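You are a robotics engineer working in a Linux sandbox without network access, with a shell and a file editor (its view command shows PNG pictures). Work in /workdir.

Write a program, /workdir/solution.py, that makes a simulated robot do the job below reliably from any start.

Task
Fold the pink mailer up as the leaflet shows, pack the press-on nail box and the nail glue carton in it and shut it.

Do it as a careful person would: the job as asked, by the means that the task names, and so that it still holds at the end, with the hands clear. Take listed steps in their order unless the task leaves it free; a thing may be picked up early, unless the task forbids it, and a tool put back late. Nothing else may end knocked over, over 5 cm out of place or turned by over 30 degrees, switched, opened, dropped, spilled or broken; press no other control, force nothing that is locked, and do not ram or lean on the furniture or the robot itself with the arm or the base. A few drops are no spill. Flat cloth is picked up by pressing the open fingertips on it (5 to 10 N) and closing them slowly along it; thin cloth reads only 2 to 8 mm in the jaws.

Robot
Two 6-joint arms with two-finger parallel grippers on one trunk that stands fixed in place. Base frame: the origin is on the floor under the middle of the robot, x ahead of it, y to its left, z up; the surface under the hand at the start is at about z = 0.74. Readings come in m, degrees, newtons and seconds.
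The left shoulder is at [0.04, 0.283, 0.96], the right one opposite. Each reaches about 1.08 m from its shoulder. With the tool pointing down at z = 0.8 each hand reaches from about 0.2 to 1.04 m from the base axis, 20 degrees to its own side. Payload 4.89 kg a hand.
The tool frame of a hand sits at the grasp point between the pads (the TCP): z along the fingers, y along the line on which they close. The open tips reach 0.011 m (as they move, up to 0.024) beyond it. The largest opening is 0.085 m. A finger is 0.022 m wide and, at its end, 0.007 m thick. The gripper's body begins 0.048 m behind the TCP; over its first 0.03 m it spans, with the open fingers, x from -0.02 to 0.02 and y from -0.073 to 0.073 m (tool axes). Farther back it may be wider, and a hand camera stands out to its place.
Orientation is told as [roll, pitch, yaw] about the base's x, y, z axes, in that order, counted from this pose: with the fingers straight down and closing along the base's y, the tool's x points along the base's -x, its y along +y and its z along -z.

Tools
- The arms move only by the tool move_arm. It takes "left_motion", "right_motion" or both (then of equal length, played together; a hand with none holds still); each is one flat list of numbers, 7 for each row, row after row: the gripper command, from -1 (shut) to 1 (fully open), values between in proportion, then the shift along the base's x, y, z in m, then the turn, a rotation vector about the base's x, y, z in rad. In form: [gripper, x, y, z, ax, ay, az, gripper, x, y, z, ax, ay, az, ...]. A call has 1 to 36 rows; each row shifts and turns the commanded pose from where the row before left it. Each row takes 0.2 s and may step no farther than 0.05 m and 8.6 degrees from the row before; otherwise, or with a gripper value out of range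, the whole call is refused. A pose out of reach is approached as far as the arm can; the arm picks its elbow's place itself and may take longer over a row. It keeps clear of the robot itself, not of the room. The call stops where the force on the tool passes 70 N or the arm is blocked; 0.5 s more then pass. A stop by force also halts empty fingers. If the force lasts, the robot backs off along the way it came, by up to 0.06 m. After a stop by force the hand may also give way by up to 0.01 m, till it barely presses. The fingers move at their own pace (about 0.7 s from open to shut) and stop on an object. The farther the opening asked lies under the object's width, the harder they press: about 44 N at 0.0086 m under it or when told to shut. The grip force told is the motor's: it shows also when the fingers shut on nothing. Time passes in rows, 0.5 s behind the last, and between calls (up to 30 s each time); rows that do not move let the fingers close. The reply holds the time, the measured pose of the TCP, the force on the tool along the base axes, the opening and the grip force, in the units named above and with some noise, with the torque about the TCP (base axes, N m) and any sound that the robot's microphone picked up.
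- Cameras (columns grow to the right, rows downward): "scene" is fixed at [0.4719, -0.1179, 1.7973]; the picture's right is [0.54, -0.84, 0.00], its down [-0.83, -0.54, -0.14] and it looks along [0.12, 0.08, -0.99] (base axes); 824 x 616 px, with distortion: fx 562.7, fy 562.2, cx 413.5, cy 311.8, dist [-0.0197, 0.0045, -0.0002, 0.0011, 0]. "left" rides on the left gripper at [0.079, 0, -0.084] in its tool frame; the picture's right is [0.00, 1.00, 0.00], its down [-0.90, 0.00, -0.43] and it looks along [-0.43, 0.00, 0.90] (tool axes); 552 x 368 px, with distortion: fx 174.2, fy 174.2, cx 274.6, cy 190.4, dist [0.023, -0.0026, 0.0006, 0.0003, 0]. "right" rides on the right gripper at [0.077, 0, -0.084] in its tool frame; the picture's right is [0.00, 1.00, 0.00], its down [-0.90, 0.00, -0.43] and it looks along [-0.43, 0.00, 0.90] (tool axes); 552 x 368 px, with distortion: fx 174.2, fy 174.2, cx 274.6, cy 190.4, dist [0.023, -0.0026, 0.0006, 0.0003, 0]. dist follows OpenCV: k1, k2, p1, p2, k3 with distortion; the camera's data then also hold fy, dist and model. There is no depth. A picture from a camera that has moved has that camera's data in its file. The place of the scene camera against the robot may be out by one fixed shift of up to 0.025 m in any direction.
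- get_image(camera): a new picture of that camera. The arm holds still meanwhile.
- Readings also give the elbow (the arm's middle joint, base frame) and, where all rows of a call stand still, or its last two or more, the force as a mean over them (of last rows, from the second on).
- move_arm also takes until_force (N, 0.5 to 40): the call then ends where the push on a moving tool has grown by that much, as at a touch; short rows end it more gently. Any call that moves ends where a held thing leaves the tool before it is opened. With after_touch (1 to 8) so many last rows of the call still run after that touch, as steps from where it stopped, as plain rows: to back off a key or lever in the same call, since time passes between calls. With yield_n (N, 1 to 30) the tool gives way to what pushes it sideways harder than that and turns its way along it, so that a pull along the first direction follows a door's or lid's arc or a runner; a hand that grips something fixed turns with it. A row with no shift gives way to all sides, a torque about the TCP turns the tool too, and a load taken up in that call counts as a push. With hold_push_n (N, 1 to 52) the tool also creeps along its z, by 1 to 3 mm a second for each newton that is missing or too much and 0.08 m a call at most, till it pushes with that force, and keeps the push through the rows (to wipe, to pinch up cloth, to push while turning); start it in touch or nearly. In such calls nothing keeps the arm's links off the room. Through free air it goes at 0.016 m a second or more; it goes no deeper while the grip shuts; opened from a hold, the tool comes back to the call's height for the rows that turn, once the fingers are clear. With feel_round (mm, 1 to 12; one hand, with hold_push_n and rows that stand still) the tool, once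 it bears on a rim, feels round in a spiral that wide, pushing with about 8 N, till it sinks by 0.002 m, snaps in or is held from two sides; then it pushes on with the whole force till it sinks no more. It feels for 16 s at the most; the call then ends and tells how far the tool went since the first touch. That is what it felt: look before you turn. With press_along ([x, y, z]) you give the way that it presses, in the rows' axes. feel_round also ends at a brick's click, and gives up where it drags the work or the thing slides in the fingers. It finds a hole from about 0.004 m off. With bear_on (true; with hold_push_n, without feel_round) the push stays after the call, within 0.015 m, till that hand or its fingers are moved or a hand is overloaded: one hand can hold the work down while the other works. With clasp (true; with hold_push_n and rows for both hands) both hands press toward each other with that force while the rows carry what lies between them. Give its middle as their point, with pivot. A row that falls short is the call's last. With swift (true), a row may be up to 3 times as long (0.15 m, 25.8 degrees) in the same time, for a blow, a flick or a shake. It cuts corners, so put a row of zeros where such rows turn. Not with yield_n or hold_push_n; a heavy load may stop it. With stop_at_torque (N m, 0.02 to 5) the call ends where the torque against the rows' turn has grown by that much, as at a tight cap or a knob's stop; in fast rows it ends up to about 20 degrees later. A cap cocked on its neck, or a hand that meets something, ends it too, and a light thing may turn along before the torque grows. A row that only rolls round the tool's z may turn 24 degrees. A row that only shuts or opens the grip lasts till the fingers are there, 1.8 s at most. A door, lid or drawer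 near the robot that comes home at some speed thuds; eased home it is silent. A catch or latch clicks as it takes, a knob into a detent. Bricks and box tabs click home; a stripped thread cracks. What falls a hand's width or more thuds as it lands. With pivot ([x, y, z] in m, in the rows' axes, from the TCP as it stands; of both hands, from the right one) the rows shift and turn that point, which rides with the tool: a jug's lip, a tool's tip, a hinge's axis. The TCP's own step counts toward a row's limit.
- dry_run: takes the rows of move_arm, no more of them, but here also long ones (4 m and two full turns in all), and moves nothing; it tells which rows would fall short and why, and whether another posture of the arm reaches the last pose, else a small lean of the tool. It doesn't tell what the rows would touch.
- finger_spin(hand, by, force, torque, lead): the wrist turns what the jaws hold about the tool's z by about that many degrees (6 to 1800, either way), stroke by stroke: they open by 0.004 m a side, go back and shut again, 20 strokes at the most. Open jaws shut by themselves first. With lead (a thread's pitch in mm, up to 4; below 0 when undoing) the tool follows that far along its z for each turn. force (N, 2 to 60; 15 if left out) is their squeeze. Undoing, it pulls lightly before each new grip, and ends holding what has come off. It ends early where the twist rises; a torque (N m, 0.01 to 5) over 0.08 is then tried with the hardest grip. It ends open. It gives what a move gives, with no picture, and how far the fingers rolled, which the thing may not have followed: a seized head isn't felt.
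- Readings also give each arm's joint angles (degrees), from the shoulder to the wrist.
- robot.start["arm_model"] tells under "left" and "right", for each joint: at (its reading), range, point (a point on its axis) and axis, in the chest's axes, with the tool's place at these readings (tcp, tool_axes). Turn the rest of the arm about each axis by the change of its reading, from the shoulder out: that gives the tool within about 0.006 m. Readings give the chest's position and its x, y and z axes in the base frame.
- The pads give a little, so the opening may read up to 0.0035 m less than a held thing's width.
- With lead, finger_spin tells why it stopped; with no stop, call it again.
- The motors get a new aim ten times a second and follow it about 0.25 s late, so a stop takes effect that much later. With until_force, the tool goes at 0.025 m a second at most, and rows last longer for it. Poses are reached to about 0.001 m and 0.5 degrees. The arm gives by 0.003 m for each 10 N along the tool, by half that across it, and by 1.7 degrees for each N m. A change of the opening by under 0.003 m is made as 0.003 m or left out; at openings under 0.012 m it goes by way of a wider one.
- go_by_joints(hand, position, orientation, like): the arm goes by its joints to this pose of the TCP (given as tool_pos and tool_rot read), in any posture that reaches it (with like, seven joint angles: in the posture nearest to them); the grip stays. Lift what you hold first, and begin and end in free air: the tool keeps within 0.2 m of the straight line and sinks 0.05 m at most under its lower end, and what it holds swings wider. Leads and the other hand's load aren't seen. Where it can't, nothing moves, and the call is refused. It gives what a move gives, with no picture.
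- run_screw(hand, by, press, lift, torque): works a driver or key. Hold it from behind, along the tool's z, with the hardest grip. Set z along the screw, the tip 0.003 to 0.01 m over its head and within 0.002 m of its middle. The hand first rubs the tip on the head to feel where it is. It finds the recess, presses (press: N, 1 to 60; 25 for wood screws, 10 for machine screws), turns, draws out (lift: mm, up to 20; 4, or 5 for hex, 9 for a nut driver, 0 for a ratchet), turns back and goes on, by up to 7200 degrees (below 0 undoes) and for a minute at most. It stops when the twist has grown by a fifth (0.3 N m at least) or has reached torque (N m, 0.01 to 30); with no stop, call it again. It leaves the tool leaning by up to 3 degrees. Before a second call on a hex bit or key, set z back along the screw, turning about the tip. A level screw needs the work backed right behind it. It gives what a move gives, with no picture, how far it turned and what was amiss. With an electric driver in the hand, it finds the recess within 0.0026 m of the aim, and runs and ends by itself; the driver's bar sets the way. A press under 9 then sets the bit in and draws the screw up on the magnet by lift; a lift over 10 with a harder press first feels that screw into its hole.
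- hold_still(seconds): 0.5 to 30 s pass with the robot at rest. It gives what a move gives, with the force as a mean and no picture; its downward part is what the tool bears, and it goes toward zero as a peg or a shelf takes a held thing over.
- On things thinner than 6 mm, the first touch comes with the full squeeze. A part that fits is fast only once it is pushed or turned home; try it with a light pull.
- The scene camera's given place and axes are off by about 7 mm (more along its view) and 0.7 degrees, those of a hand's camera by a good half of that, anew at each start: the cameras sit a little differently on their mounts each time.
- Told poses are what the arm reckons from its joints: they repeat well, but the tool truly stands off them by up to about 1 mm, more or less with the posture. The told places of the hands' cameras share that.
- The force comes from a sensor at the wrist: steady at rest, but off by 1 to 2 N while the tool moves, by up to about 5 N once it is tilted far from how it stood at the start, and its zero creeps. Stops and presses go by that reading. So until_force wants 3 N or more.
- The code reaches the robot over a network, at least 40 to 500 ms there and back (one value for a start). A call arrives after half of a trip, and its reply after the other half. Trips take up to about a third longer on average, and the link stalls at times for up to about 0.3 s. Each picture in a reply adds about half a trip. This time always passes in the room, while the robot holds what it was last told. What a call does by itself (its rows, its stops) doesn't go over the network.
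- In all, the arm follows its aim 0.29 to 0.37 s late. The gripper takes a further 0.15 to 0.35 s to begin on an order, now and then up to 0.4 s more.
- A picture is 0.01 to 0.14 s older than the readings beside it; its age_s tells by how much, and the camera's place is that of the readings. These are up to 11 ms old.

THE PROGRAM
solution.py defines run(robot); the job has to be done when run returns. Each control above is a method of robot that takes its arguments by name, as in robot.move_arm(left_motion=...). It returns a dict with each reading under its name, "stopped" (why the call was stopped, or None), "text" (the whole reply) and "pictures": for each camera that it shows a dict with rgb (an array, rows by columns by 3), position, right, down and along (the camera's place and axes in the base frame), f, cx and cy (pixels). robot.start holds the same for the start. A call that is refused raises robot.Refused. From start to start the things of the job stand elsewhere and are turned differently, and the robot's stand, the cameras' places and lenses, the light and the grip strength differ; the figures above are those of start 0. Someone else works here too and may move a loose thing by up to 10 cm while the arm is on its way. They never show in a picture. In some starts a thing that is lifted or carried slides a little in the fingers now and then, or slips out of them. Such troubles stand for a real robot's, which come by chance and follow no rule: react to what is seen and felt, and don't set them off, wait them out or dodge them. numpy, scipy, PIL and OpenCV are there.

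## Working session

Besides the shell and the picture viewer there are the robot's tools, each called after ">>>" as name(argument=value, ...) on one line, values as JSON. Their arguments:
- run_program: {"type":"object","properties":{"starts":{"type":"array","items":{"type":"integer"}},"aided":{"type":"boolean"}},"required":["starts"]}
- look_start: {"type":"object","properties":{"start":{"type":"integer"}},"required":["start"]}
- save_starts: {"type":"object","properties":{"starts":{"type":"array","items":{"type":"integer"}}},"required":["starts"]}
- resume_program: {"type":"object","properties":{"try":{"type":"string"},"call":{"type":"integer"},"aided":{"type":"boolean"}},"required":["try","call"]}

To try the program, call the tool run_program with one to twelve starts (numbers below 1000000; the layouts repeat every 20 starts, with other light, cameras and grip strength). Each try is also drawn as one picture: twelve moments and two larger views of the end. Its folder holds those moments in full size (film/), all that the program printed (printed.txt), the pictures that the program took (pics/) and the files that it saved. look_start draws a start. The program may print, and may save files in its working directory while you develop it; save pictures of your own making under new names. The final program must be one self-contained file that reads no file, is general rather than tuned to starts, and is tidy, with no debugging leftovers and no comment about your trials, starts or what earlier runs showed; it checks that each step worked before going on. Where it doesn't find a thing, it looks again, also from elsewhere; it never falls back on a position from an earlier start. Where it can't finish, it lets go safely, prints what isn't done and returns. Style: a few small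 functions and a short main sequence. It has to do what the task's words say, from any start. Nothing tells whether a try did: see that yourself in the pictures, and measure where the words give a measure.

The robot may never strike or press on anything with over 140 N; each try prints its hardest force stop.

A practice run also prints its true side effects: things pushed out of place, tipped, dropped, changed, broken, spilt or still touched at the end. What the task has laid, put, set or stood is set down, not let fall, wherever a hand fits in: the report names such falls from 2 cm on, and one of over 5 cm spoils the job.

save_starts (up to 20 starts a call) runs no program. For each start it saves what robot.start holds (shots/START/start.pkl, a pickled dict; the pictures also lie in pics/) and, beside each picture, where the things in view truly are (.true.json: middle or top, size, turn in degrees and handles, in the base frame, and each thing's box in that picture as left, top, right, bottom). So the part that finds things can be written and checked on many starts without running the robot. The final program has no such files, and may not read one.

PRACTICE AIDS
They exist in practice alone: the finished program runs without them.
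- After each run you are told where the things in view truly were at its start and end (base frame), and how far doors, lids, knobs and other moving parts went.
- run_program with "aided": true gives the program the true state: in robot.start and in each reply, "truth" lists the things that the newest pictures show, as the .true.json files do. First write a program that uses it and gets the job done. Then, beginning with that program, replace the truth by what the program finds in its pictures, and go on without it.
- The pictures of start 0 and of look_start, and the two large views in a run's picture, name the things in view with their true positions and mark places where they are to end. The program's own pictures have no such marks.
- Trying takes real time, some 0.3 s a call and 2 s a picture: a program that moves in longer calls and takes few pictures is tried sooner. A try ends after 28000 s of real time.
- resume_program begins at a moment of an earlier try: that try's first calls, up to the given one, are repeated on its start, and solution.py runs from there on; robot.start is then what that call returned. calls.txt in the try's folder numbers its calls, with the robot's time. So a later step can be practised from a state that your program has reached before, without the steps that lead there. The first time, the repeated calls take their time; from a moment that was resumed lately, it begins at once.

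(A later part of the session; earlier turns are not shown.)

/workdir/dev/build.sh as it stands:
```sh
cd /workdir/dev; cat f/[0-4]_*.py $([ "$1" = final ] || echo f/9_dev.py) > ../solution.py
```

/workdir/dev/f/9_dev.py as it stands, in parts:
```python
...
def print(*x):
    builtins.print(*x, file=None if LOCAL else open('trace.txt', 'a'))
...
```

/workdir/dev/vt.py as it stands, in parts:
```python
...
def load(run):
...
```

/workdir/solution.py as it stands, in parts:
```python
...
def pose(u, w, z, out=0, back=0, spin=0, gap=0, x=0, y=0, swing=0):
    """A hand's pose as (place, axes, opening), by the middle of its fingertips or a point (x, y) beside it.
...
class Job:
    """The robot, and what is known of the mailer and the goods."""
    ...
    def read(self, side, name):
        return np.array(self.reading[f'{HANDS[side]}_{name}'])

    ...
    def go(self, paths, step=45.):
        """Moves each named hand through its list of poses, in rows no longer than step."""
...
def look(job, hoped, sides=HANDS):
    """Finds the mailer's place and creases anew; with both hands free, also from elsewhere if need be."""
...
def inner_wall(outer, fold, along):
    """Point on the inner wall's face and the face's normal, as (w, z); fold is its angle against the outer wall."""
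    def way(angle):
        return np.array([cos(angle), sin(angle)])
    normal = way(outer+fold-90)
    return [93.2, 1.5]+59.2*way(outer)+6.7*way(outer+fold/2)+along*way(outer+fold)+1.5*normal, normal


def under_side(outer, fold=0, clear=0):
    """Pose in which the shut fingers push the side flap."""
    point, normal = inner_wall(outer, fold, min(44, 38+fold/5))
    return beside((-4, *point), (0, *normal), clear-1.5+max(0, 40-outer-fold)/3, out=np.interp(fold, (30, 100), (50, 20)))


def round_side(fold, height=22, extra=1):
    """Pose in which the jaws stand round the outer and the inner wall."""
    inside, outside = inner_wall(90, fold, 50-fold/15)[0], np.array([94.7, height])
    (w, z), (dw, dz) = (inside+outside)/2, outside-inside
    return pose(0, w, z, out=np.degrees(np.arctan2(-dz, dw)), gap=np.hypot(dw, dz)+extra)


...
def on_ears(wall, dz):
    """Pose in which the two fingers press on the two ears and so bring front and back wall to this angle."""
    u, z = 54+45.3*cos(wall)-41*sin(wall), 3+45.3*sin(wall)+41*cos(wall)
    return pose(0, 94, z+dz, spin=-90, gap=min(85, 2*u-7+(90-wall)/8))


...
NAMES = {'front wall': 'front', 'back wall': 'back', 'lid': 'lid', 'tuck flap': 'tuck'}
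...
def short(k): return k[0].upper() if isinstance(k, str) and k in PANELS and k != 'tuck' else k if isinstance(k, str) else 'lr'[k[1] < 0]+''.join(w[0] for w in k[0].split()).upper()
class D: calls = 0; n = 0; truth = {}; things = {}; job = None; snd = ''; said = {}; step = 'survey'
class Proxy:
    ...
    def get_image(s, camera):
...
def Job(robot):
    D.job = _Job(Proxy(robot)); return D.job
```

View /workdir/view/a.png

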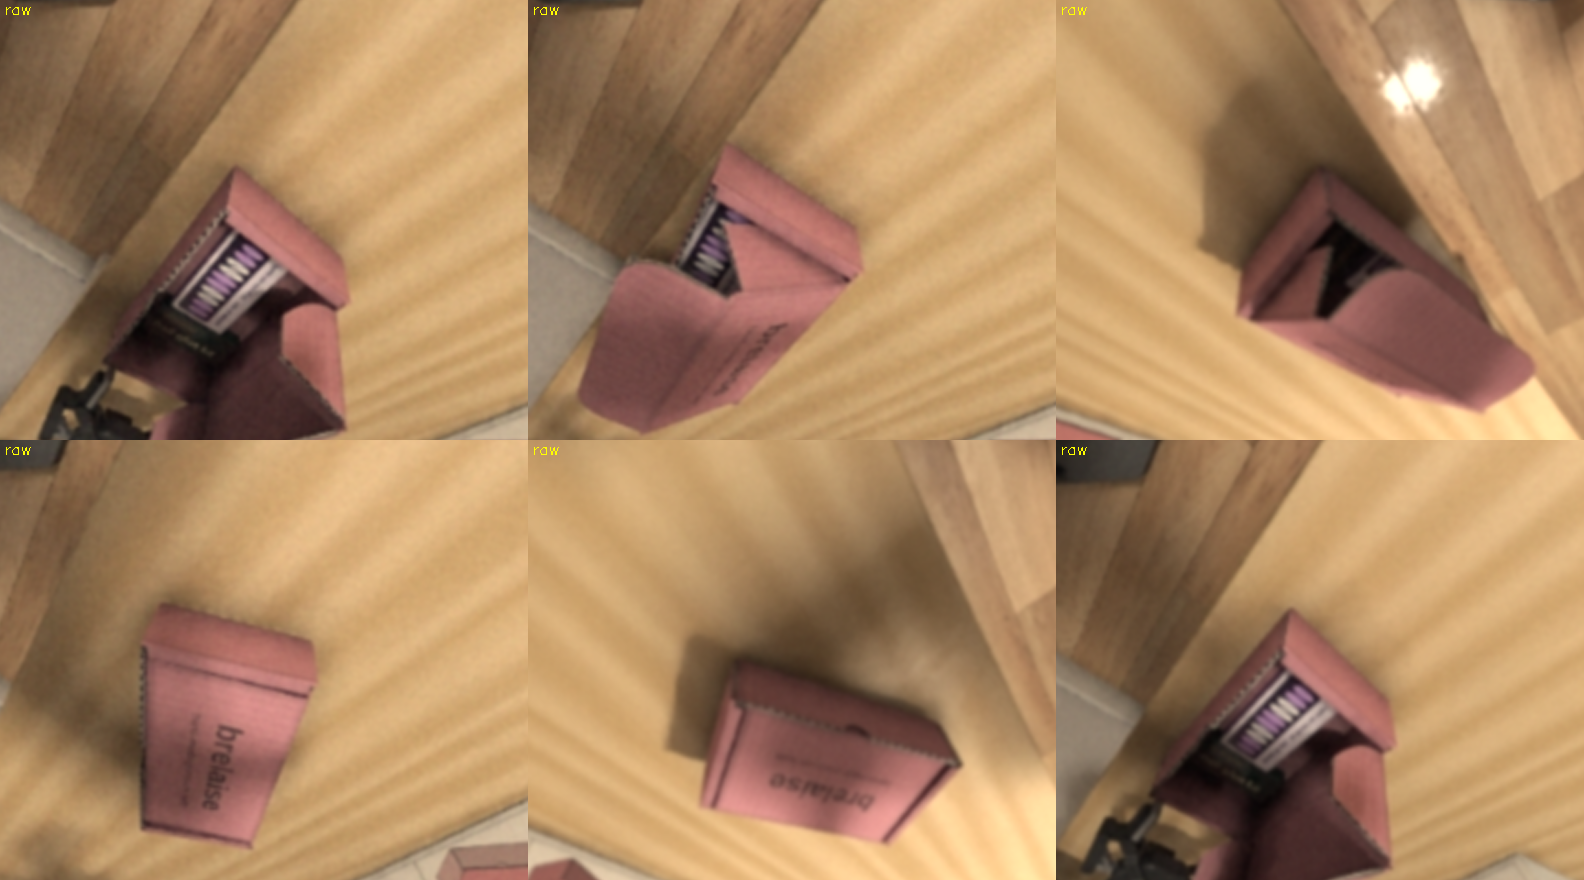

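```bash
cd /workdir; f(){ awk -v a=$2 -v b=$3 '/^[0-9]+ /{if($1>=a&&$1<=b)print}' runs/032_start$1/trace.txt | cut -c1-110; echo; }; f 11 115 157; f 8 146 171; grep -c click runs/032_start8/trace.txt; grep -i -n "sound\|click" runs/032_start8/trace.txt | cut -c1-250
```

```text
115 roll_side:710 t235.5 | F[-1,-1,0] o0.0 g20 | F[0,2,6] o36.0 g0
116 roll_side:712 t237.6 | F[0,1,-1] o0.0 g19 | F[0,1,5] o36.0 g0
117 roll_side:714 t239.5 | F[0,1,0] o0.0 g20 | F[-2,0,8] o19.6 g0
118 curl_side:653 t242.2 | F[0,0,4] o0.0 g20 | F[-3,-1,8] o19.2 g0
119 curl_side:654 t245.5 | F[0,-1,0] o74.8 g0 | F[-2,0,7] o19.2 g0
120 curl_side:655 t249.0 | F[0,0,1] o70.0 g1 | F[-2,-1,7] o19.2 g0
121 lock_side:663 t252.3 | F[-5,-6,19] o30.4 g22 | F[-2,-1,6] o18.8 g0
122 lock_side:668 t253.8 | F[-4,10,23] o30.4 g23 | F[-2,0,6] o18.8 g0
123 lock_side:668 t255.5 | F[-2,2,18] o31.6 g24 | F[-2,1,6] o18.8 g0
124 lock_side:668 t257.2 | F[-4,6,19] o31.6 g24 | F[-2,1,7] o19.2 g0
125 lock_side:668 t259.3 | F[-3,5,19] o33.6 g23 | F[-2,0,6] o19.2 g0
126 lock_side:668 t261.4 | F[-3,4,20] o32.3 g23 | F[-2,-1,5] o18.8 g0
127 lock_side:668 t263.1 | F[0,-4,14] o32.3 g24 | F[-2,1,6] o19.2 g0
128 lock_side:668 t264.8 | F[-4,4,19] o31.6 g21 | F[-2,0,5] o19.2 g0
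129 lock_side:668 t266.9 | F[0,6,18] o33.6 g24 | F[-2,0,5] o19.2 g0
130 lock_side:668 t269.0 | F[1,1,18] o32.3 g23 | F[-2,1,5] o19.2 g0
131 lock_side:668 t270.7 | F[0,-4,13] o32.1 g22 | F[-2,0,5] o19.2 g0
132 lock_side:668 t272.4 | F[-2,3,20] o31.2 g21 | F[-2,0,5] o19.2 g0
133 lock_side:668 t273.9 | F[-1,6,21] o32.8 g24 | F[-2,0,5] o18.8 g0
134 lock_side:668 t275.7 | F[0,0,19] o32.1 g22 | F[-2,1,5] o18.8 g0
135 lock_side:668 t277.4 | F[0,-5,14] o32.1 g22 | F[-2,1,5] o18.8 g0
136 lock_side:668 t279.1 | F[-1,1,21] o31.2 g20 | F[-2,0,5] o19.2 g0
137 lock_side:668 t280.6 | F[0,5,20] o34.0 g25 | F[-2,1,5] o19.2 g0
138 lock_side:668 t282.1 | F[0,0,20] o32.3 g24 | F[-2,1,5] o19.2 g0
139 lock_side:668 t283.9 | F[3,-7,14] o32.1 g23 | F[-2,0,4] o19.2 g0
140 lock_side:668 t285.7 | F[0,-2,19] o31.6 g21 | F[-2,0,5] o19.2 g0
141 lock_side:668 t287.2 | F[-1,4,22] o34.0 g24 | F[-2,0,4] o19.2 g0
142 lock_side:668 t289.3 | F[0,-1,18] o32.3 g23 | F[-2,1,5] o19.2 g0
143 lock_side:681 t293.8 | F[0,-1,-1] o85.3 g0 | F[-2,1,4] o18.3 g0
144 roll_side:722 t295.1 | F[0,-1,-1] o85.3 g0 | F[0,0,0] o17.6 g0
145 views_from:391 t297.3 | F[-1,-1,0] o85.3 g0 | F[-1,-1,-1] o85.3 g0
148 roll_side:693 t301.1 | F[0,-1,0] o0.0 g14 | F[0,0,-1] o85.3 g0
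149 roll_side:710 t308.0 | F[0,-1,0] o0.0 g14 | F[-1,0,5] o34.9 g0
150 roll_side:714 t309.9 | F[0,-1,-1] o0.0 g14 | F[-2,0,13] o20.4 g0
151 roll_side:717 t317.1 | F[-2,1,8] o51.9 g3 | F[-1,0,0] o19.2 g0
152 lock_side:663 t321.9 | F[0,-1,1] o21.1 g0 | F[0,0,0] o19.6 g0
153 lock_side:668 t324.0 | F[0,0,2] o0.0 g19 | F[0,0,0] o19.6 g0
154 lock_side:681 t329.3 | F[0,-1,-1] o85.3 g0 | F[0,1,0] o19.6 g0
155 roll_side:722 t330.6 | F[0,-1,-1] o85.3 g0 | F[-1,0,-1] o19.6 g0
156 views_from:391 t332.8 | F[0,-1,-1] o85.3 g0 | F[-1,0,0] o85.3 g0

146 curl_side:654 t307.8 | F[-3,-1,-1] o74.1 g0 | F[0,1,9] o20.7 g0
147 curl_side:655 t312.0 | F[-2,0,-1] o70.4 g0 | F[-1,1,9] o20.7 g0
148 lock_side:663 t315.0 | F[-2,-2,1] o29.9 g2 | F[-1,1,4] o20.0 g0 stopped in row 10 (left hand): the held th
149 lock_side:663 t316.7 | F[-1,-3,3] o22.8 g5 | F[0,0,9] o20.7 g0
150 lock_side:668 t318.3 | F[-1,2,3] o22.1 g19 | F[-1,1,9] o20.7 g0
151 lock_side:668 t320.1 | F[-1,3,7] o18.9 g17 | F[-1,2,9] o20.7 g0
152 lock_side:668 t321.9 | F[0,2,3] o18.9 g17 | F[-1,1,9] o20.7 g0
153 lock_side:668 t324.2 | F[-1,8,5] o21.2 g20 | F[0,4,9] o20.7 g0
154 lock_side:668 t326.4 | F[0,3,3] o14.7 g5 | F[-1,3,9] o20.7 g0
155 lock_side:668 t328.8 | F[-1,-3,3] o16.1 g21 | F[-1,0,9] o20.7 g0
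156 lock_side:668 t330.7 | F[-1,5,-1] o9.2 g18 | F[0,3,9] o20.7 g0
157 lock_side:673 t332.7 | F[0,-3,0] o9.7 g9 | F[-1,1,9] o20.7 g0
158 lock_side:674 t334.9 | F[-1,-2,10] o9.7 g10 | F[-1,1,9] o20.7 g0
159 lock_side:676 t337.3 | F[-1,0,0] o12.9 g0 | F[0,0,9] o20.7 g0
160 lock_side:673 t339.8 | F[0,-1,-1] o9.7 g15 | F[-1,0,9] o20.7 g0
161 lock_side:674 t342.8 | F[0,5,14] o9.2 g12 | F[0,0,9] o20.7 g0
162 lock_side:676 t345.0 | F[-1,-1,0] o12.4 g0 | F[0,0,8] o20.7 g0
163 lock_side:673 t347.4 | F[-1,0,-1] o9.7 g16 | F[-1,0,9] o20.7 g0
164 lock_side:674 t350.1 | F[0,3,17] o9.7 g15 | F[-1,0,9] o20.7 g0
165 lock_side:676 t352.9 | F[-1,-1,0] o13.6 g0 | F[0,1,9] o20.7 g0
166 lock_side:673 t355.3 | F[0,0,-1] o9.7 g22 | F[-1,1,9] o20.7 g0
167 lock_side:674 t358.4 | F[-2,2,21] o9.7 g22 | F[-1,1,9] o20.7 g0
168 lock_side:676 t361.0 | F[-1,-1,-1] o13.1 g0 | F[-1,1,9] o20.7 g0
169 lock_side:681 t365.6 | F[-3,-1,-2] o85.1 g0 | F[-1,1,9] o20.7 g0
170 roll_side:722 t367.0 | F[-3,-1,-1] o85.1 g0 | F[0,0,0] o17.9 g0
171 views_from:391 t369.2 | F[-2,0,-2] o85.1 g0 | F[0,1,0] o85.1 g0

1
189:194 lock_side:674 t430.2 | F[0,-2,-2] o2.8 g17 | F[-1,0,13] o9.2 g13 heard: click, click
193:roll_side-1 c199 p26 t437 CLICK 484,50,2 q0.93 [-0.3 -0.8 -0.2] B86 rFE90 rBE90 rO90 rT83 rI98
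```

```bash
cd /workdir; grep -H "heard" runs/032_start*/trace.txt | sed -E 's/runs.032_start//; s/\/trace.txt//; s/\| F/F/g' | cut -c1-130; f(){ awk -v a=$2 -v b=$3 '/^[0-9]+ /{if($1>=a&&$1<=b)print}' runs/032_start$1/trace.txt | cut -c1-90; echo; }; f 14 143 163; f 4 116 137
```

```text
1:177 lock_side:674 t364.1 F[0,0,9] o17.0 g0 F[-1,-3,22] o9.2 g18 heard: click, click
1:199 lock_side:674 t421.7 F[-1,4,22] o9.6 g16 F[-1,3,0] o3.3 g32 heard: click, click
10:232 lock_side:674 t465.6 F[-1,0,9] o20.9 g0 F[0,-3,14] o9.7 g13 heard: click, click
10:258 lock_side:674 t532.0 F[0,3,14] o9.2 g13 F[0,1,2] o3.2 g26 heard: click, click
12:178 lock_side:674 t368.5 F[-9,-1,44] o9.7 g31 F[0,0,6] o19.1 g0 heard: click, click
12:200 lock_side:674 t428.9 F[1,3,0] o3.3 g38 F[-1,3,22] o9.7 g15 heard: click, click
13:204 lock_side:674 t401.4 F[-8,-1,45] o9.6 g31 F[0,0,7] o19.9 g0 heard: click, click
13:226 lock_side:674 t456.7 F[3,-1,-1] o2.9 g40 F[-2,-1,28] o9.6 g19 heard: click, click
14:181 lock_side:674 t405.4 F[-4,4,34] o9.1 g25 F[-1,1,11] o20.0 g0 heard: click, click
14:204 lock_side:674 t463.1 F[0,7,2] o3.1 g27 F[0,9,16] o9.6 g11 heard: click, click
14:238 put_in:806 t523.8 F[1,0,0] o48.9 g0 F[-1,0,3] o84.8 g0 heard: thud stopped in row 4 (left hand): the held thing left the to
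15:152 lock_side:668 t346.6 F[0,4,6] o13.2 g27 F[1,2,6] o20.8 g0 heard: click, click
15:177 lock_side:668 t414.4 F[0,-1,3] o2.7 g24 F[1,0,0] o9.2 g29 heard: click, click
2:225 lock_side:674 t441.0 F[0,-3,15] o9.6 g13 F[-1,0,8] o20.1 g0 heard: click, click
2:247 lock_side:674 t499.9 F[1,0,0] o3.1 g31 F[0,0,18] o9.3 g15 heard: click, click
3:209 lock_side:668 t397.9 F[0,5,7] o17.9 g0 F[-2,7,0] o9.5 g29 heard: click, click
3:231 lock_side:674 t454.8 F[1,1,10] o9.1 g10 F[0,1,0] o3.0 g24 heard: click, click
6:131 lock_side:674 t261.7 F[-1,-1,10] o9.6 g7 F[0,-1,6] o20.4 g0 heard: click, click
6:157 lock_side:674 t323.9 F[-1,0,-1] o3.0 g15 F[1,0,9] o9.2 g6 heard: click, click
8:194 lock_side:674 t430.2 F[0,-2,-2] o2.8 g17 F[-1,0,13] o9.2 g13 heard: click, click
143 roll_side:710 t303.2 | F[-1,-4,0] o0.0 g26 | F[0,1,7] o34.1 g0
144 roll_side:712 t305.4 | F[-2,-2,0] o0.0 g25 | F[0,1,6] o34.1 g0
145 roll_side:714 t307.4 | F[-1,-3,0] o0.0 g26 | F[0,1,13] o19.2 g0
146 curl_side:653 t310.2 | F[1,-1,4] o0.0 g26 | F[-1,0,15] o19.5 g0
147 curl_side:654 t313.6 | F[-1,-4,0] o74.4 g0 | F[0,1,12] o19.5 g0
148 curl_side:655 t317.2 | F[-1,-2,2] o69.7 g1 | F[-1,1,12] o19.5 g0
149 lock_side:663 t320.6 | F[1,-2,0] o21.6 g1 | F[-1,1,14] o19.5 g0
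150 lock_side:668 t322.6 | F[-1,3,1] o9.1 g32 | F[-1,1,12] o19.5 g0
151 lock_side:673 t324.6 | F[1,-5,0] o9.1 g11 | F[-1,-1,12] o19.5 g0
152 lock_side:674 t326.8 | F[-1,-1,16] o9.1 g11 | F[-1,0,12] o19.5 g0
153 lock_side:676 t329.2 | F[1,-2,-2] o12.7 g1 | F[-1,1,11] o19.5 g0
154 lock_side:673 t331.6 | F[1,2,0] o9.6 g21 | F[-1,1,12] o19.5 g0
155 lock_side:674 t334.0 | F[-4,5,28] o9.1 g20 | F[0,0,11] o19.5 g0
156 lock_side:676 t336.2 | F[0,-2,-1] o13.5 g1 | F[-1,2,11] o19.5 g0
157 lock_side:673 t339.2 | F[1,2,0] o9.6 g24 | F[-1,1,12] o19.5 g0
158 lock_side:674 t341.8 | F[-5,6,34] o9.1 g25 | F[0,0,11] o19.2 g0
159 lock_side:676 t344.2 | F[0,-2,-1] o13.5 g1 | F[-1,2,11] o19.5 g0
160 lock_side:673 t346.6 | F[0,2,0] o9.1 g32 | F[0,2,12] o19.2 g0
161 lock_side:674 t349.4 | F[-8,6,42] o9.1 g32 | F[0,0,10] o19.2 g0
162 lock_side:676 t351.8 | F[0,-2,-2] o13.5 g1 | F[0,2,11] o19.2 g0
163 lock_side:681 t356.4 | F[-1,-4,0] o85.3 g0 | F[0,1,10] o19.2 g0

116 roll_side:710 t232.0 | F[0,0,8] o33.6 g0 | F[-1,0,0] o0.0 g20
117 roll_side:712 t234.1 | F[0,1,8] o34.1 g0 | F[-2,1,0] o0.0 g20
118 roll_side:714 t235.9 | F[-1,0,12] o18.5 g0 | F[-1,1,0] o0.0 g20
119 curl_side:653 t238.6 | F[-2,0,13] o18.7 g0 | F[0,-1,3] o0.0 g19
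120 curl_side:654 t241.9 | F[0,0,10] o18.7 g0 | F[-2,-1,0] o73.9 g0
121 curl_side:655 t246.0 | F[-1,0,10] o18.7 g0 | F[-2,0,1] o69.6 g0
122 lock_side:663 t249.7 | F[0,0,5] o18.0 g0 | F[0,0,0] o20.9 g1 stopped in row 13 (right 
123 lock_side:663 t250.6 | F[-1,1,11] o19.2 g0 | F[-1,1,0] o20.9 g2
124 lock_side:668 t252.9 | F[-1,1,10] o18.7 g0 | F[0,3,0] o9.1 g17
125 lock_side:673 t254.8 | F[-1,-1,10] o18.7 g0 | F[0,-4,0] o9.1 g18
126 lock_side:674 t256.8 | F[0,0,10] o18.7 g0 | F[1,-2,12] o9.1 g10
127 lock_side:676 t259.3 | F[0,1,10] o18.7 g0 | F[1,-1,-1] o13.2 g1
128 lock_side:673 t262.4 | F[0,0,10] o18.7 g0 | F[0,-1,0] o10.1 g16
129 lock_side:674 t265.3 | F[0,-1,9] o18.7 g0 | F[-1,5,18] o9.1 g14
130 lock_side:676 t267.6 | F[-1,1,10] o18.7 g0 | F[0,-2,-1] o13.9 g1
131 lock_side:673 t270.2 | F[0,1,9] o18.7 g0 | F[0,1,0] o9.1 g16
132 lock_side:674 t272.7 | F[0,0,9] o18.5 g0 | F[1,5,20] o9.1 g16
133 lock_side:676 t274.8 | F[0,1,9] o18.7 g0 | F[0,-2,-1] o13.9 g1
134 lock_side:673 t277.1 | F[0,1,10] o18.7 g0 | F[1,1,0] o9.1 g24
135 lock_side:674 t279.8 | F[0,0,8] o18.5 g0 | F[-3,8,29] o9.1 g24
136 lock_side:676 t282.0 | F[0,1,8] o18.5 g0 | F[0,-2,-1] o13.7 g2
137 lock_side:681 t287.4 | F[-1,-1,8] o18.5 g0 | F[-2,-1,0] o85.2 g0
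```

```bash
cd /workdir; ls runs/032_start11/film runs/032_start11 | head -40; python3 -c "
import cv2,glob
f=sorted(glob.glob('runs/032_start11/film/*'))
print(cv2.imread(f[5]).shape)"
```

```text
runs/032_start11:
calls.txt
film
film.png
log001_survey_left.pkl
log002_survey_right.pkl
log003_survey_left.pkl
log004_survey_right.pkl
log005_survey_left.pkl
log006_survey_right.pkl
log007_raise_front_left.pkl
log008_raise_front_right.pkl
log009_raise_back_right.pkl
log010_raise_back_left.pkl
log011_raise_back_right.pkl
log012_centre_left.pkl
log013_centre_right.pkl
log014_bend_front_left.pkl
log015_bend_front_right.pkl
log016_fold_ears-1_left.pkl
log017_fold_ears-1_right.pkl
log018_fold_ears1_left.pkl
log019_fold_ears1_right.pkl
log020_roll_side1_right.pkl
log021_roll_side1_left.pkl
log022_roll_side1_right.pkl
log023_roll_side1_left.pkl
log024_roll_side1_right.pkl
log025_centre_left.pkl
log026_centre_right.pkl
log027_roll_side1_right.pkl
log028_roll_side1_left.pkl
log029_roll_side1_right.pkl
log030_centre_left.pkl
log031_centre_right.pkl
log032_fold_ears1_left.pkl
log033_fold_ears1_right.pkl
log034_centre_left.pkl
log035_centre_right.pkl
log036_fold_ears-1_left.pkl
(400, 640, 3)
```

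```bash
cd /workdir; ls runs/032_start11/film; python3 -c "
import cv2,glob,numpy as np
f=sorted(glob.glob('runs/032_start11/film/*'))
ims=[cv2.resize(cv2.imread(x),None,fx=1.4,fy=1.4,interpolation=cv2.INTER_CUBIC) for x in f[4:8]]
cv2.imwrite('view/a.png',np.vstack([np.hstack(ims[:2]),np.hstack(ims[2:])]))"
```

```text
00_0s.png
01_27s.png
02_49s.png
03_78s.png
04_107s.png
05_138s.png
06_180s.png
07_235s.png
08_294s.png
09_390s.png
10_490s.png
11_582s.png
```

View /workdir/view/a.png

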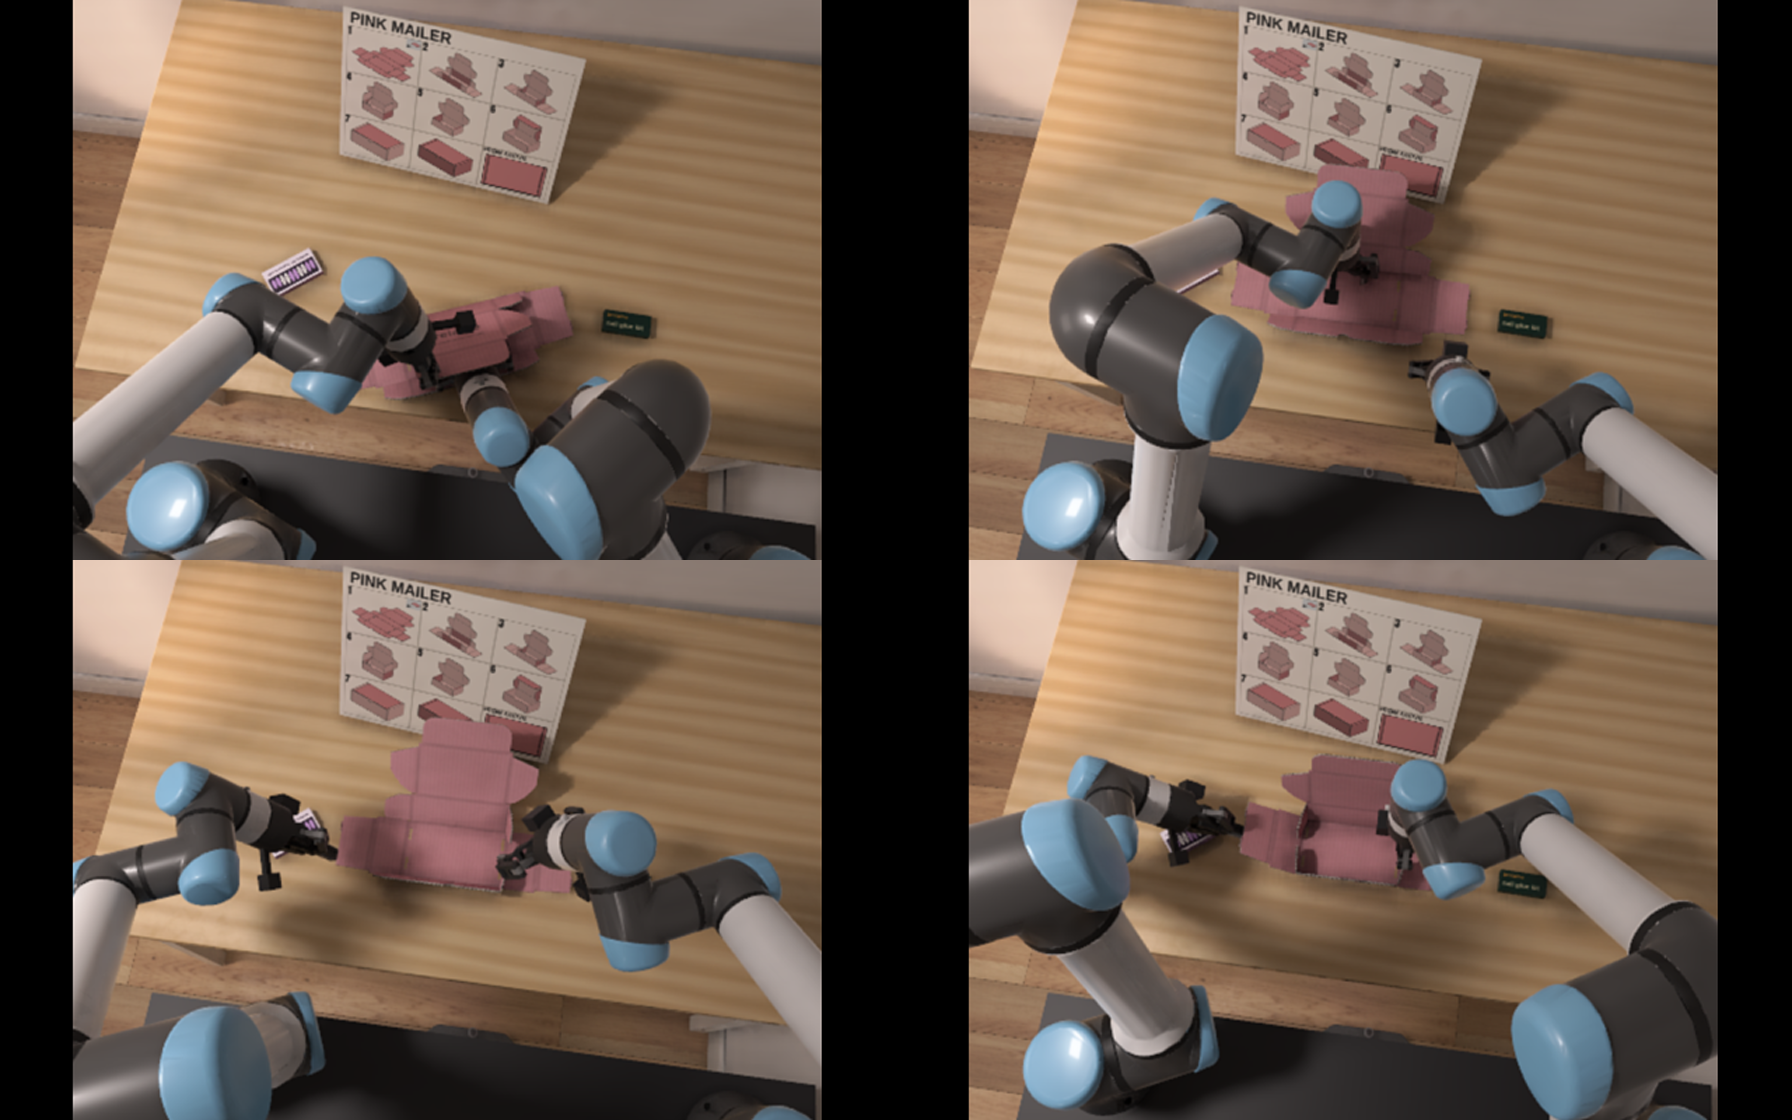

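```bash
cd /workdir
cat > dev/res.py <<'E'
import sys, pickle, glob, subprocess
subprocess.run('sh /workdir/dev/build.sh', shell=True)
jobs = {}
for spec in sys.argv[1].split(','):
    run, n = spec.split(':'); r = pickle.load(open(glob.glob(f'/workdir/runs/{run}/log{int(n):03d}_*.pkl')[0], 'rb'))
    jobs[r['reading']['time']] = r['job']; print(run, 'call', r['call'], r['tag'], r['reading']['time'])
code = open(sys.argv[2]).read() if sys.argv[2].endswith('.py') else sys.argv[2]
open('/workdir/solution.py', 'a').write(f'''
JOBS = pickle.loads({pickle.dumps(jobs)!r})
def peek(tag, cams=('scene',)):
    T = {{}}
    for c in cams:
        r = D.job.robot.r.get_image(camera=c); D.calls += 1
        for t in r['truth']: T[t['name'].replace('pink mailer ', '')] = t
    m = T.get('pink mailer')
    print('PEEK', tag, m and (m['centre'], m['yaw']+90, m['tilt']), *[f"{{short(NAMES[n])}}{{T[n]['now']:.0f}}" for n in NAMES if n in T and abs(T[n]['now']) > 3])
def run(robot):
    job = Job(robot); saved = JOBS[min(JOBS, key=lambda t: abs(t-robot.start['time']))]
    vars(job).update({{k: v for k, v in saved.items()}}); D.step = 'resumed'
    exec({code!r}, globals(), dict(job=job))
''')
E
cat > /tmp/e.py <<'E'
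look(job, {('outer', 1): 36}, [-1])
side=1
job.go({-side: [on_ears(57, 70), on_ears(57, 8)]+[on_ears(t, -2) for t in range(57, 82, 3)]})
job.go({side: [under_side(t, 0) for t in np.linspace(36, 90, 7)]}, step=20)
job.go({-side: [on_ears(t, dz) for t, dz in ((84, -2), (87, -2), (90, -2), (90, -5), (90, -7), (90, -7))]})
C=('scene','left','right')
peek('up',C)
job.go({side: [under_side(90, f) for f in (*np.linspace(0, 112, 9), 112)]}, step=20)
peek('curled',C)
def lead(outer, fold, clear=0):
    point, normal = inner_wall(outer, fold, 44)
    return pose(0, *point+clear*normal, out=46, gap=74, y=-37)
job.go({side: [under_side(*p) for p in ((85, 90), (70, 70), (55, 58), (42, 45, 15))]+[lead(42, 45, 35)]*4}, step=25)
job.go({side: [lead(*p) for p in ((46, 55), (55, 61), (65, 68), (75, 76), (83, 83))]+[round_side(90, extra=2)]*2}, step=15)
peek('round',C)
job.go({side: [round_side(f) for f in np.linspace(90, 127.5, 6)]})
peek('127',C)
job.go({side: [round_side(f) for f in (135, 142.5, 150, 150)]+[pose(0, 84.5, 22, gap=21)]*2})
peek('pinch',C)
E
sed -i 's/exec({code!r}, globals(), dict(job=job))/globals()["job"] = job; exec({code!r}, globals())/' dev/res.py
python3 dev/res.py 032_start11:20 /tmp/e.py; grep -n "^11[2-5] " runs/032_start11/calls.txt | cut -c1-120; sed -n 112,116p runs/032_start11/calls.txt | cut -c1-120
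```

```text
032_start11 call 114 roll_side1 224.9
112:112 223.0 s move_arm
113:113 224.9 s move_arm
114:114 225.1 s get_image
115:115 235.5 s move_arm
112 223.0 s move_arm
113 224.9 s move_arm
114 225.1 s get_image
115 235.5 s move_arm
116 237.6 s move_arm
```

>>> resume_program(try="032_start11", call=114, aided=true)

```text
start 11: the program ran to its end; ended at 262 s after 25 calls; force stops 0; side effects: mailer right back ear is still touched; mailer left side is still touched; mailer left inner is still touched; mailer right dust is still touched; picture: runs/033_start11/film.png
truly, at the start (base frame, m): pink mailer middle [0.421, 0.066, 0.741], turned -136.0 degrees; press-on nail box middle [0.488, 0.385, 0.748], turned 128.0 degrees; pink mailer inside top [0.424, 0.064, 0.743], turned -136.0 degrees; nail glue carton middle [0.473, -0.238, 0.748], turned -92.0 degrees; pink mailer tuck flap middle [0.59, -0.109, 0.741], turned to -0.0 degrees (shut 90.0, open 0.0); pink mailer left inner wall middle [0.556, 0.197, 0.741], turned to 0.0 degrees (shut 90.0, open 0.0); pink mailer left front ear middle [0.446, 0.204, 0.741], turned to -0.0 degrees (shut 90.0, open 0.0); pink mailer left wall top middle [0.533, 0.175, 0.741], turned to 0.0 degrees (shut 90.0, open 0.0); pink mailer left outer wall middle [0.51, 0.152, 0.741], turned to -0.0 degrees (shut 90.0, open 0.0); pink mailer lid middle [0.536, -0.053, 0.741], turned to -0.0 degrees (shut 90.0, open 0.0); pink mailer right lid wing middle [0.462, -0.125, 0.741], turned to 0.0 degrees (shut 90.0, open 0.0); pink mailer left lid wing middle [0.611, 0.019, 0.741], turned to 0.0 degrees (shut 90.0, open 0.0); pink mailer front wall middle [0.363, 0.126, 0.741], turned to 0.0 degrees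 (shut 90.0, open 0.0); pink mailer left back ear middle [0.56, 0.086, 0.741], turned to 0.0 degrees (shut 90.0, open 0.0); leaflet middle [0.813, 0.123, 0.873], turned -97.0 degrees; pink mailer back wall middle [0.479, 0.006, 0.741], turned to -0.0 degrees (shut 90.0, open 0.0)
truly, at the end (base frame, m): pink mailer middle [0.495, 0.082, 0.741], turned -89.0 degrees; press-on nail box middle [0.489, 0.381, 0.748], turned 128.0 degrees; pink mailer inside top [0.499, 0.082, 0.743], turned -89.0 degrees; nail glue carton middle [0.473, -0.238, 0.748], turned -92.0 degrees; pink mailer left inner wall middle [0.494, 0.155, 0.782], turned to 108.7 degrees (shut 90.0, open 0.0); pink mailer left wall top middle [0.494, 0.174, 0.803], turned to 36.6 degrees (shut 90.0, open 0.0); pink mailer left outer wall middle [0.494, 0.176, 0.771], turned to 89.1 degrees (shut 90.0, open 0.0); pink mailer left front ear middle [0.452, 0.172, 0.776], turned to 89.1 degrees (shut 90.0, open 0.0); pink mailer right back ear middle [0.528, -0.013, 0.77], turned to 76.9 degrees (shut 90.0, open 0.0); pink mailer right front ear middle [0.454, -0.013, 0.776], turned to 78.6 degrees (shut 90.0, open 0.0); pink mailer right outer wall middle [0.497, -0.041, 0.742], turned to 0.4 degrees (shut 90.0, open 0.0); pink mailer right lid wing middle [0.561, -0.021, 0.853], turned to -0.6 degrees (shut 90.0, open 0.0); pink mailer right wall top middle [0.497, -0.074, 0.742], turned to 1.1 degrees (shut 90.0, open 0.0); pink mailer left lid wing middle [0.558, 0.186, 0.853], turned to 0.0 degrees (shut 90.0, open 0.0); pink mailer back wall middle [0.55, 0.083, 0.771], turned to 88.5 degrees (shut 90.0, open 0.0); pink mailer front wall middle [0.43, 0.081, 0.769], turned to 68.2 degrees (shut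 90.0, open 0.0)
truly, parts that move: pink mailer tuck flap turns from 90 (shut) to 0 (open) degrees: -0 at the start, -0 to 11.7 on the way, 1.4 at the end; pink mailer left inner wall turns from 90 (shut) to 0 (open) degrees: 0 at the start, 0 to 108.7 on the way, 108.7 at the end; pink mailer left front ear turns from 90 (shut) to 0 (open) degrees: -0 at the start, -0.1 to 98.4 on the way, 89.1 at the end; pink mailer left wall top turns from 90 (shut) to 0 (open) degrees: 0 at the start, 0 to 56.7 on the way, 36.6 at the end; pink mailer left outer wall turns from 90 (shut) to 0 (open) degrees: -0 at the start, -0 to 90.4 on the way, 89.1 at the end; pink mailer lid turns from 90 (shut) to 0 (open) degrees: -0 at the start, -10.9 to 8 on the way, -10.6 at the end; pink mailer right lid wing turns from 90 (shut) to 0 (open) degrees: 0 at the start, -0.6 to 1.6 on the way, -0.6 at the end; pink mailer left lid wing turns from 90 (shut) to 0 (open) degrees: 0 at the start, 0 to 0 on the way, 0 at the end
```

```bash
cd /workdir; cat runs/033_start11/trace.txt | cut -c1-170; ls runs/033_start11/pics
```

```text
1 views_from:391 t226.0 | F[-1,-1,0] o0.0 g19 | F[-1,0,0] o84.8 g0
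resumed. c2 p1 t226 496,78,1 q0.91 [+1.5 -1.7 +0.6] F69 B51 lFE82 lBE79 lO37 rFE81 rBE78
3 <module>:3 t241.6 | F[-1,-1,-1] o0.0 g20 | F[-1,1,4] o34.9 g0
4 <module>:4 t243.7 | F[-1,0,-1] o0.0 g20 | F[-1,0,4] o34.9 g0
5 <module>:5 t245.6 | F[0,1,-1] o0.0 g20 | F[-2,-1,11] o20.0 g0
PEEK up ([0.494, 0.08, 0.744], 0.0, 1) B90 lFE87 lBE89 lO84 lT4 lI4 rFE79 rBE81
9 <module>:8 t248.8 | F[0,1,4] o0.0 g19 | F[-2,0,9] o20.0 g1
PEEK curled ([0.494, 0.079, 0.741], 1.0, 0) B90 L-11 lFE98 lO90 lT57 lI52 rFE79 rBE80
13 <module>:13 t252.7 | F[0,0,-1] o74.8 g0 | F[-2,0,9] o20.0 g0
14 <module>:14 t256.2 | F[0,0,1] o70.0 g0 | F[-2,0,8] o20.4 g1
PEEK round ([0.495, 0.079, 0.741], 0.0, 0) F68 B90 lFE94 lO90 lT49 lI38 rFE79 rBE80
18 <module>:16 t258.6 | F[-1,-1,2] o46.1 g1 | F[-2,0,9] o20.0 g0
PEEK 127 ([0.495, 0.079, 0.741], 1.0, 0) F68 B90 lFE89 lO88 lT51 lI76 rFE79 rBE80
22 <module>:18 t261.3 | F[-3,-6,17] o31.2 g19 | F[-2,0,5] o20.0 g0
PEEK pinch ([0.495, 0.082, 0.741], 1.0, 0) F68 B88 lFE89 lO89 lT37 lI109 rFE79 rBE77
143_right.json
143_right.png
145_right.json
145_right.png
150_scene.json
150_scene.png
151_left.json
151_left.png
152_right.json
152_right.png
154_scene.json
154_scene.png
155_left.json
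155_left.png
156_right.json
156_right.png
159_scene.json
159_scene.png
160_left.json
160_left.png
161_right.json
161_right.png
163_scene.json
163_scene.png
164_left.json
164_left.png
165_right.json
165_right.png
167_scene.json
167_scene.png
168_left.json
168_left.png
169_right.json
169_right.png
```

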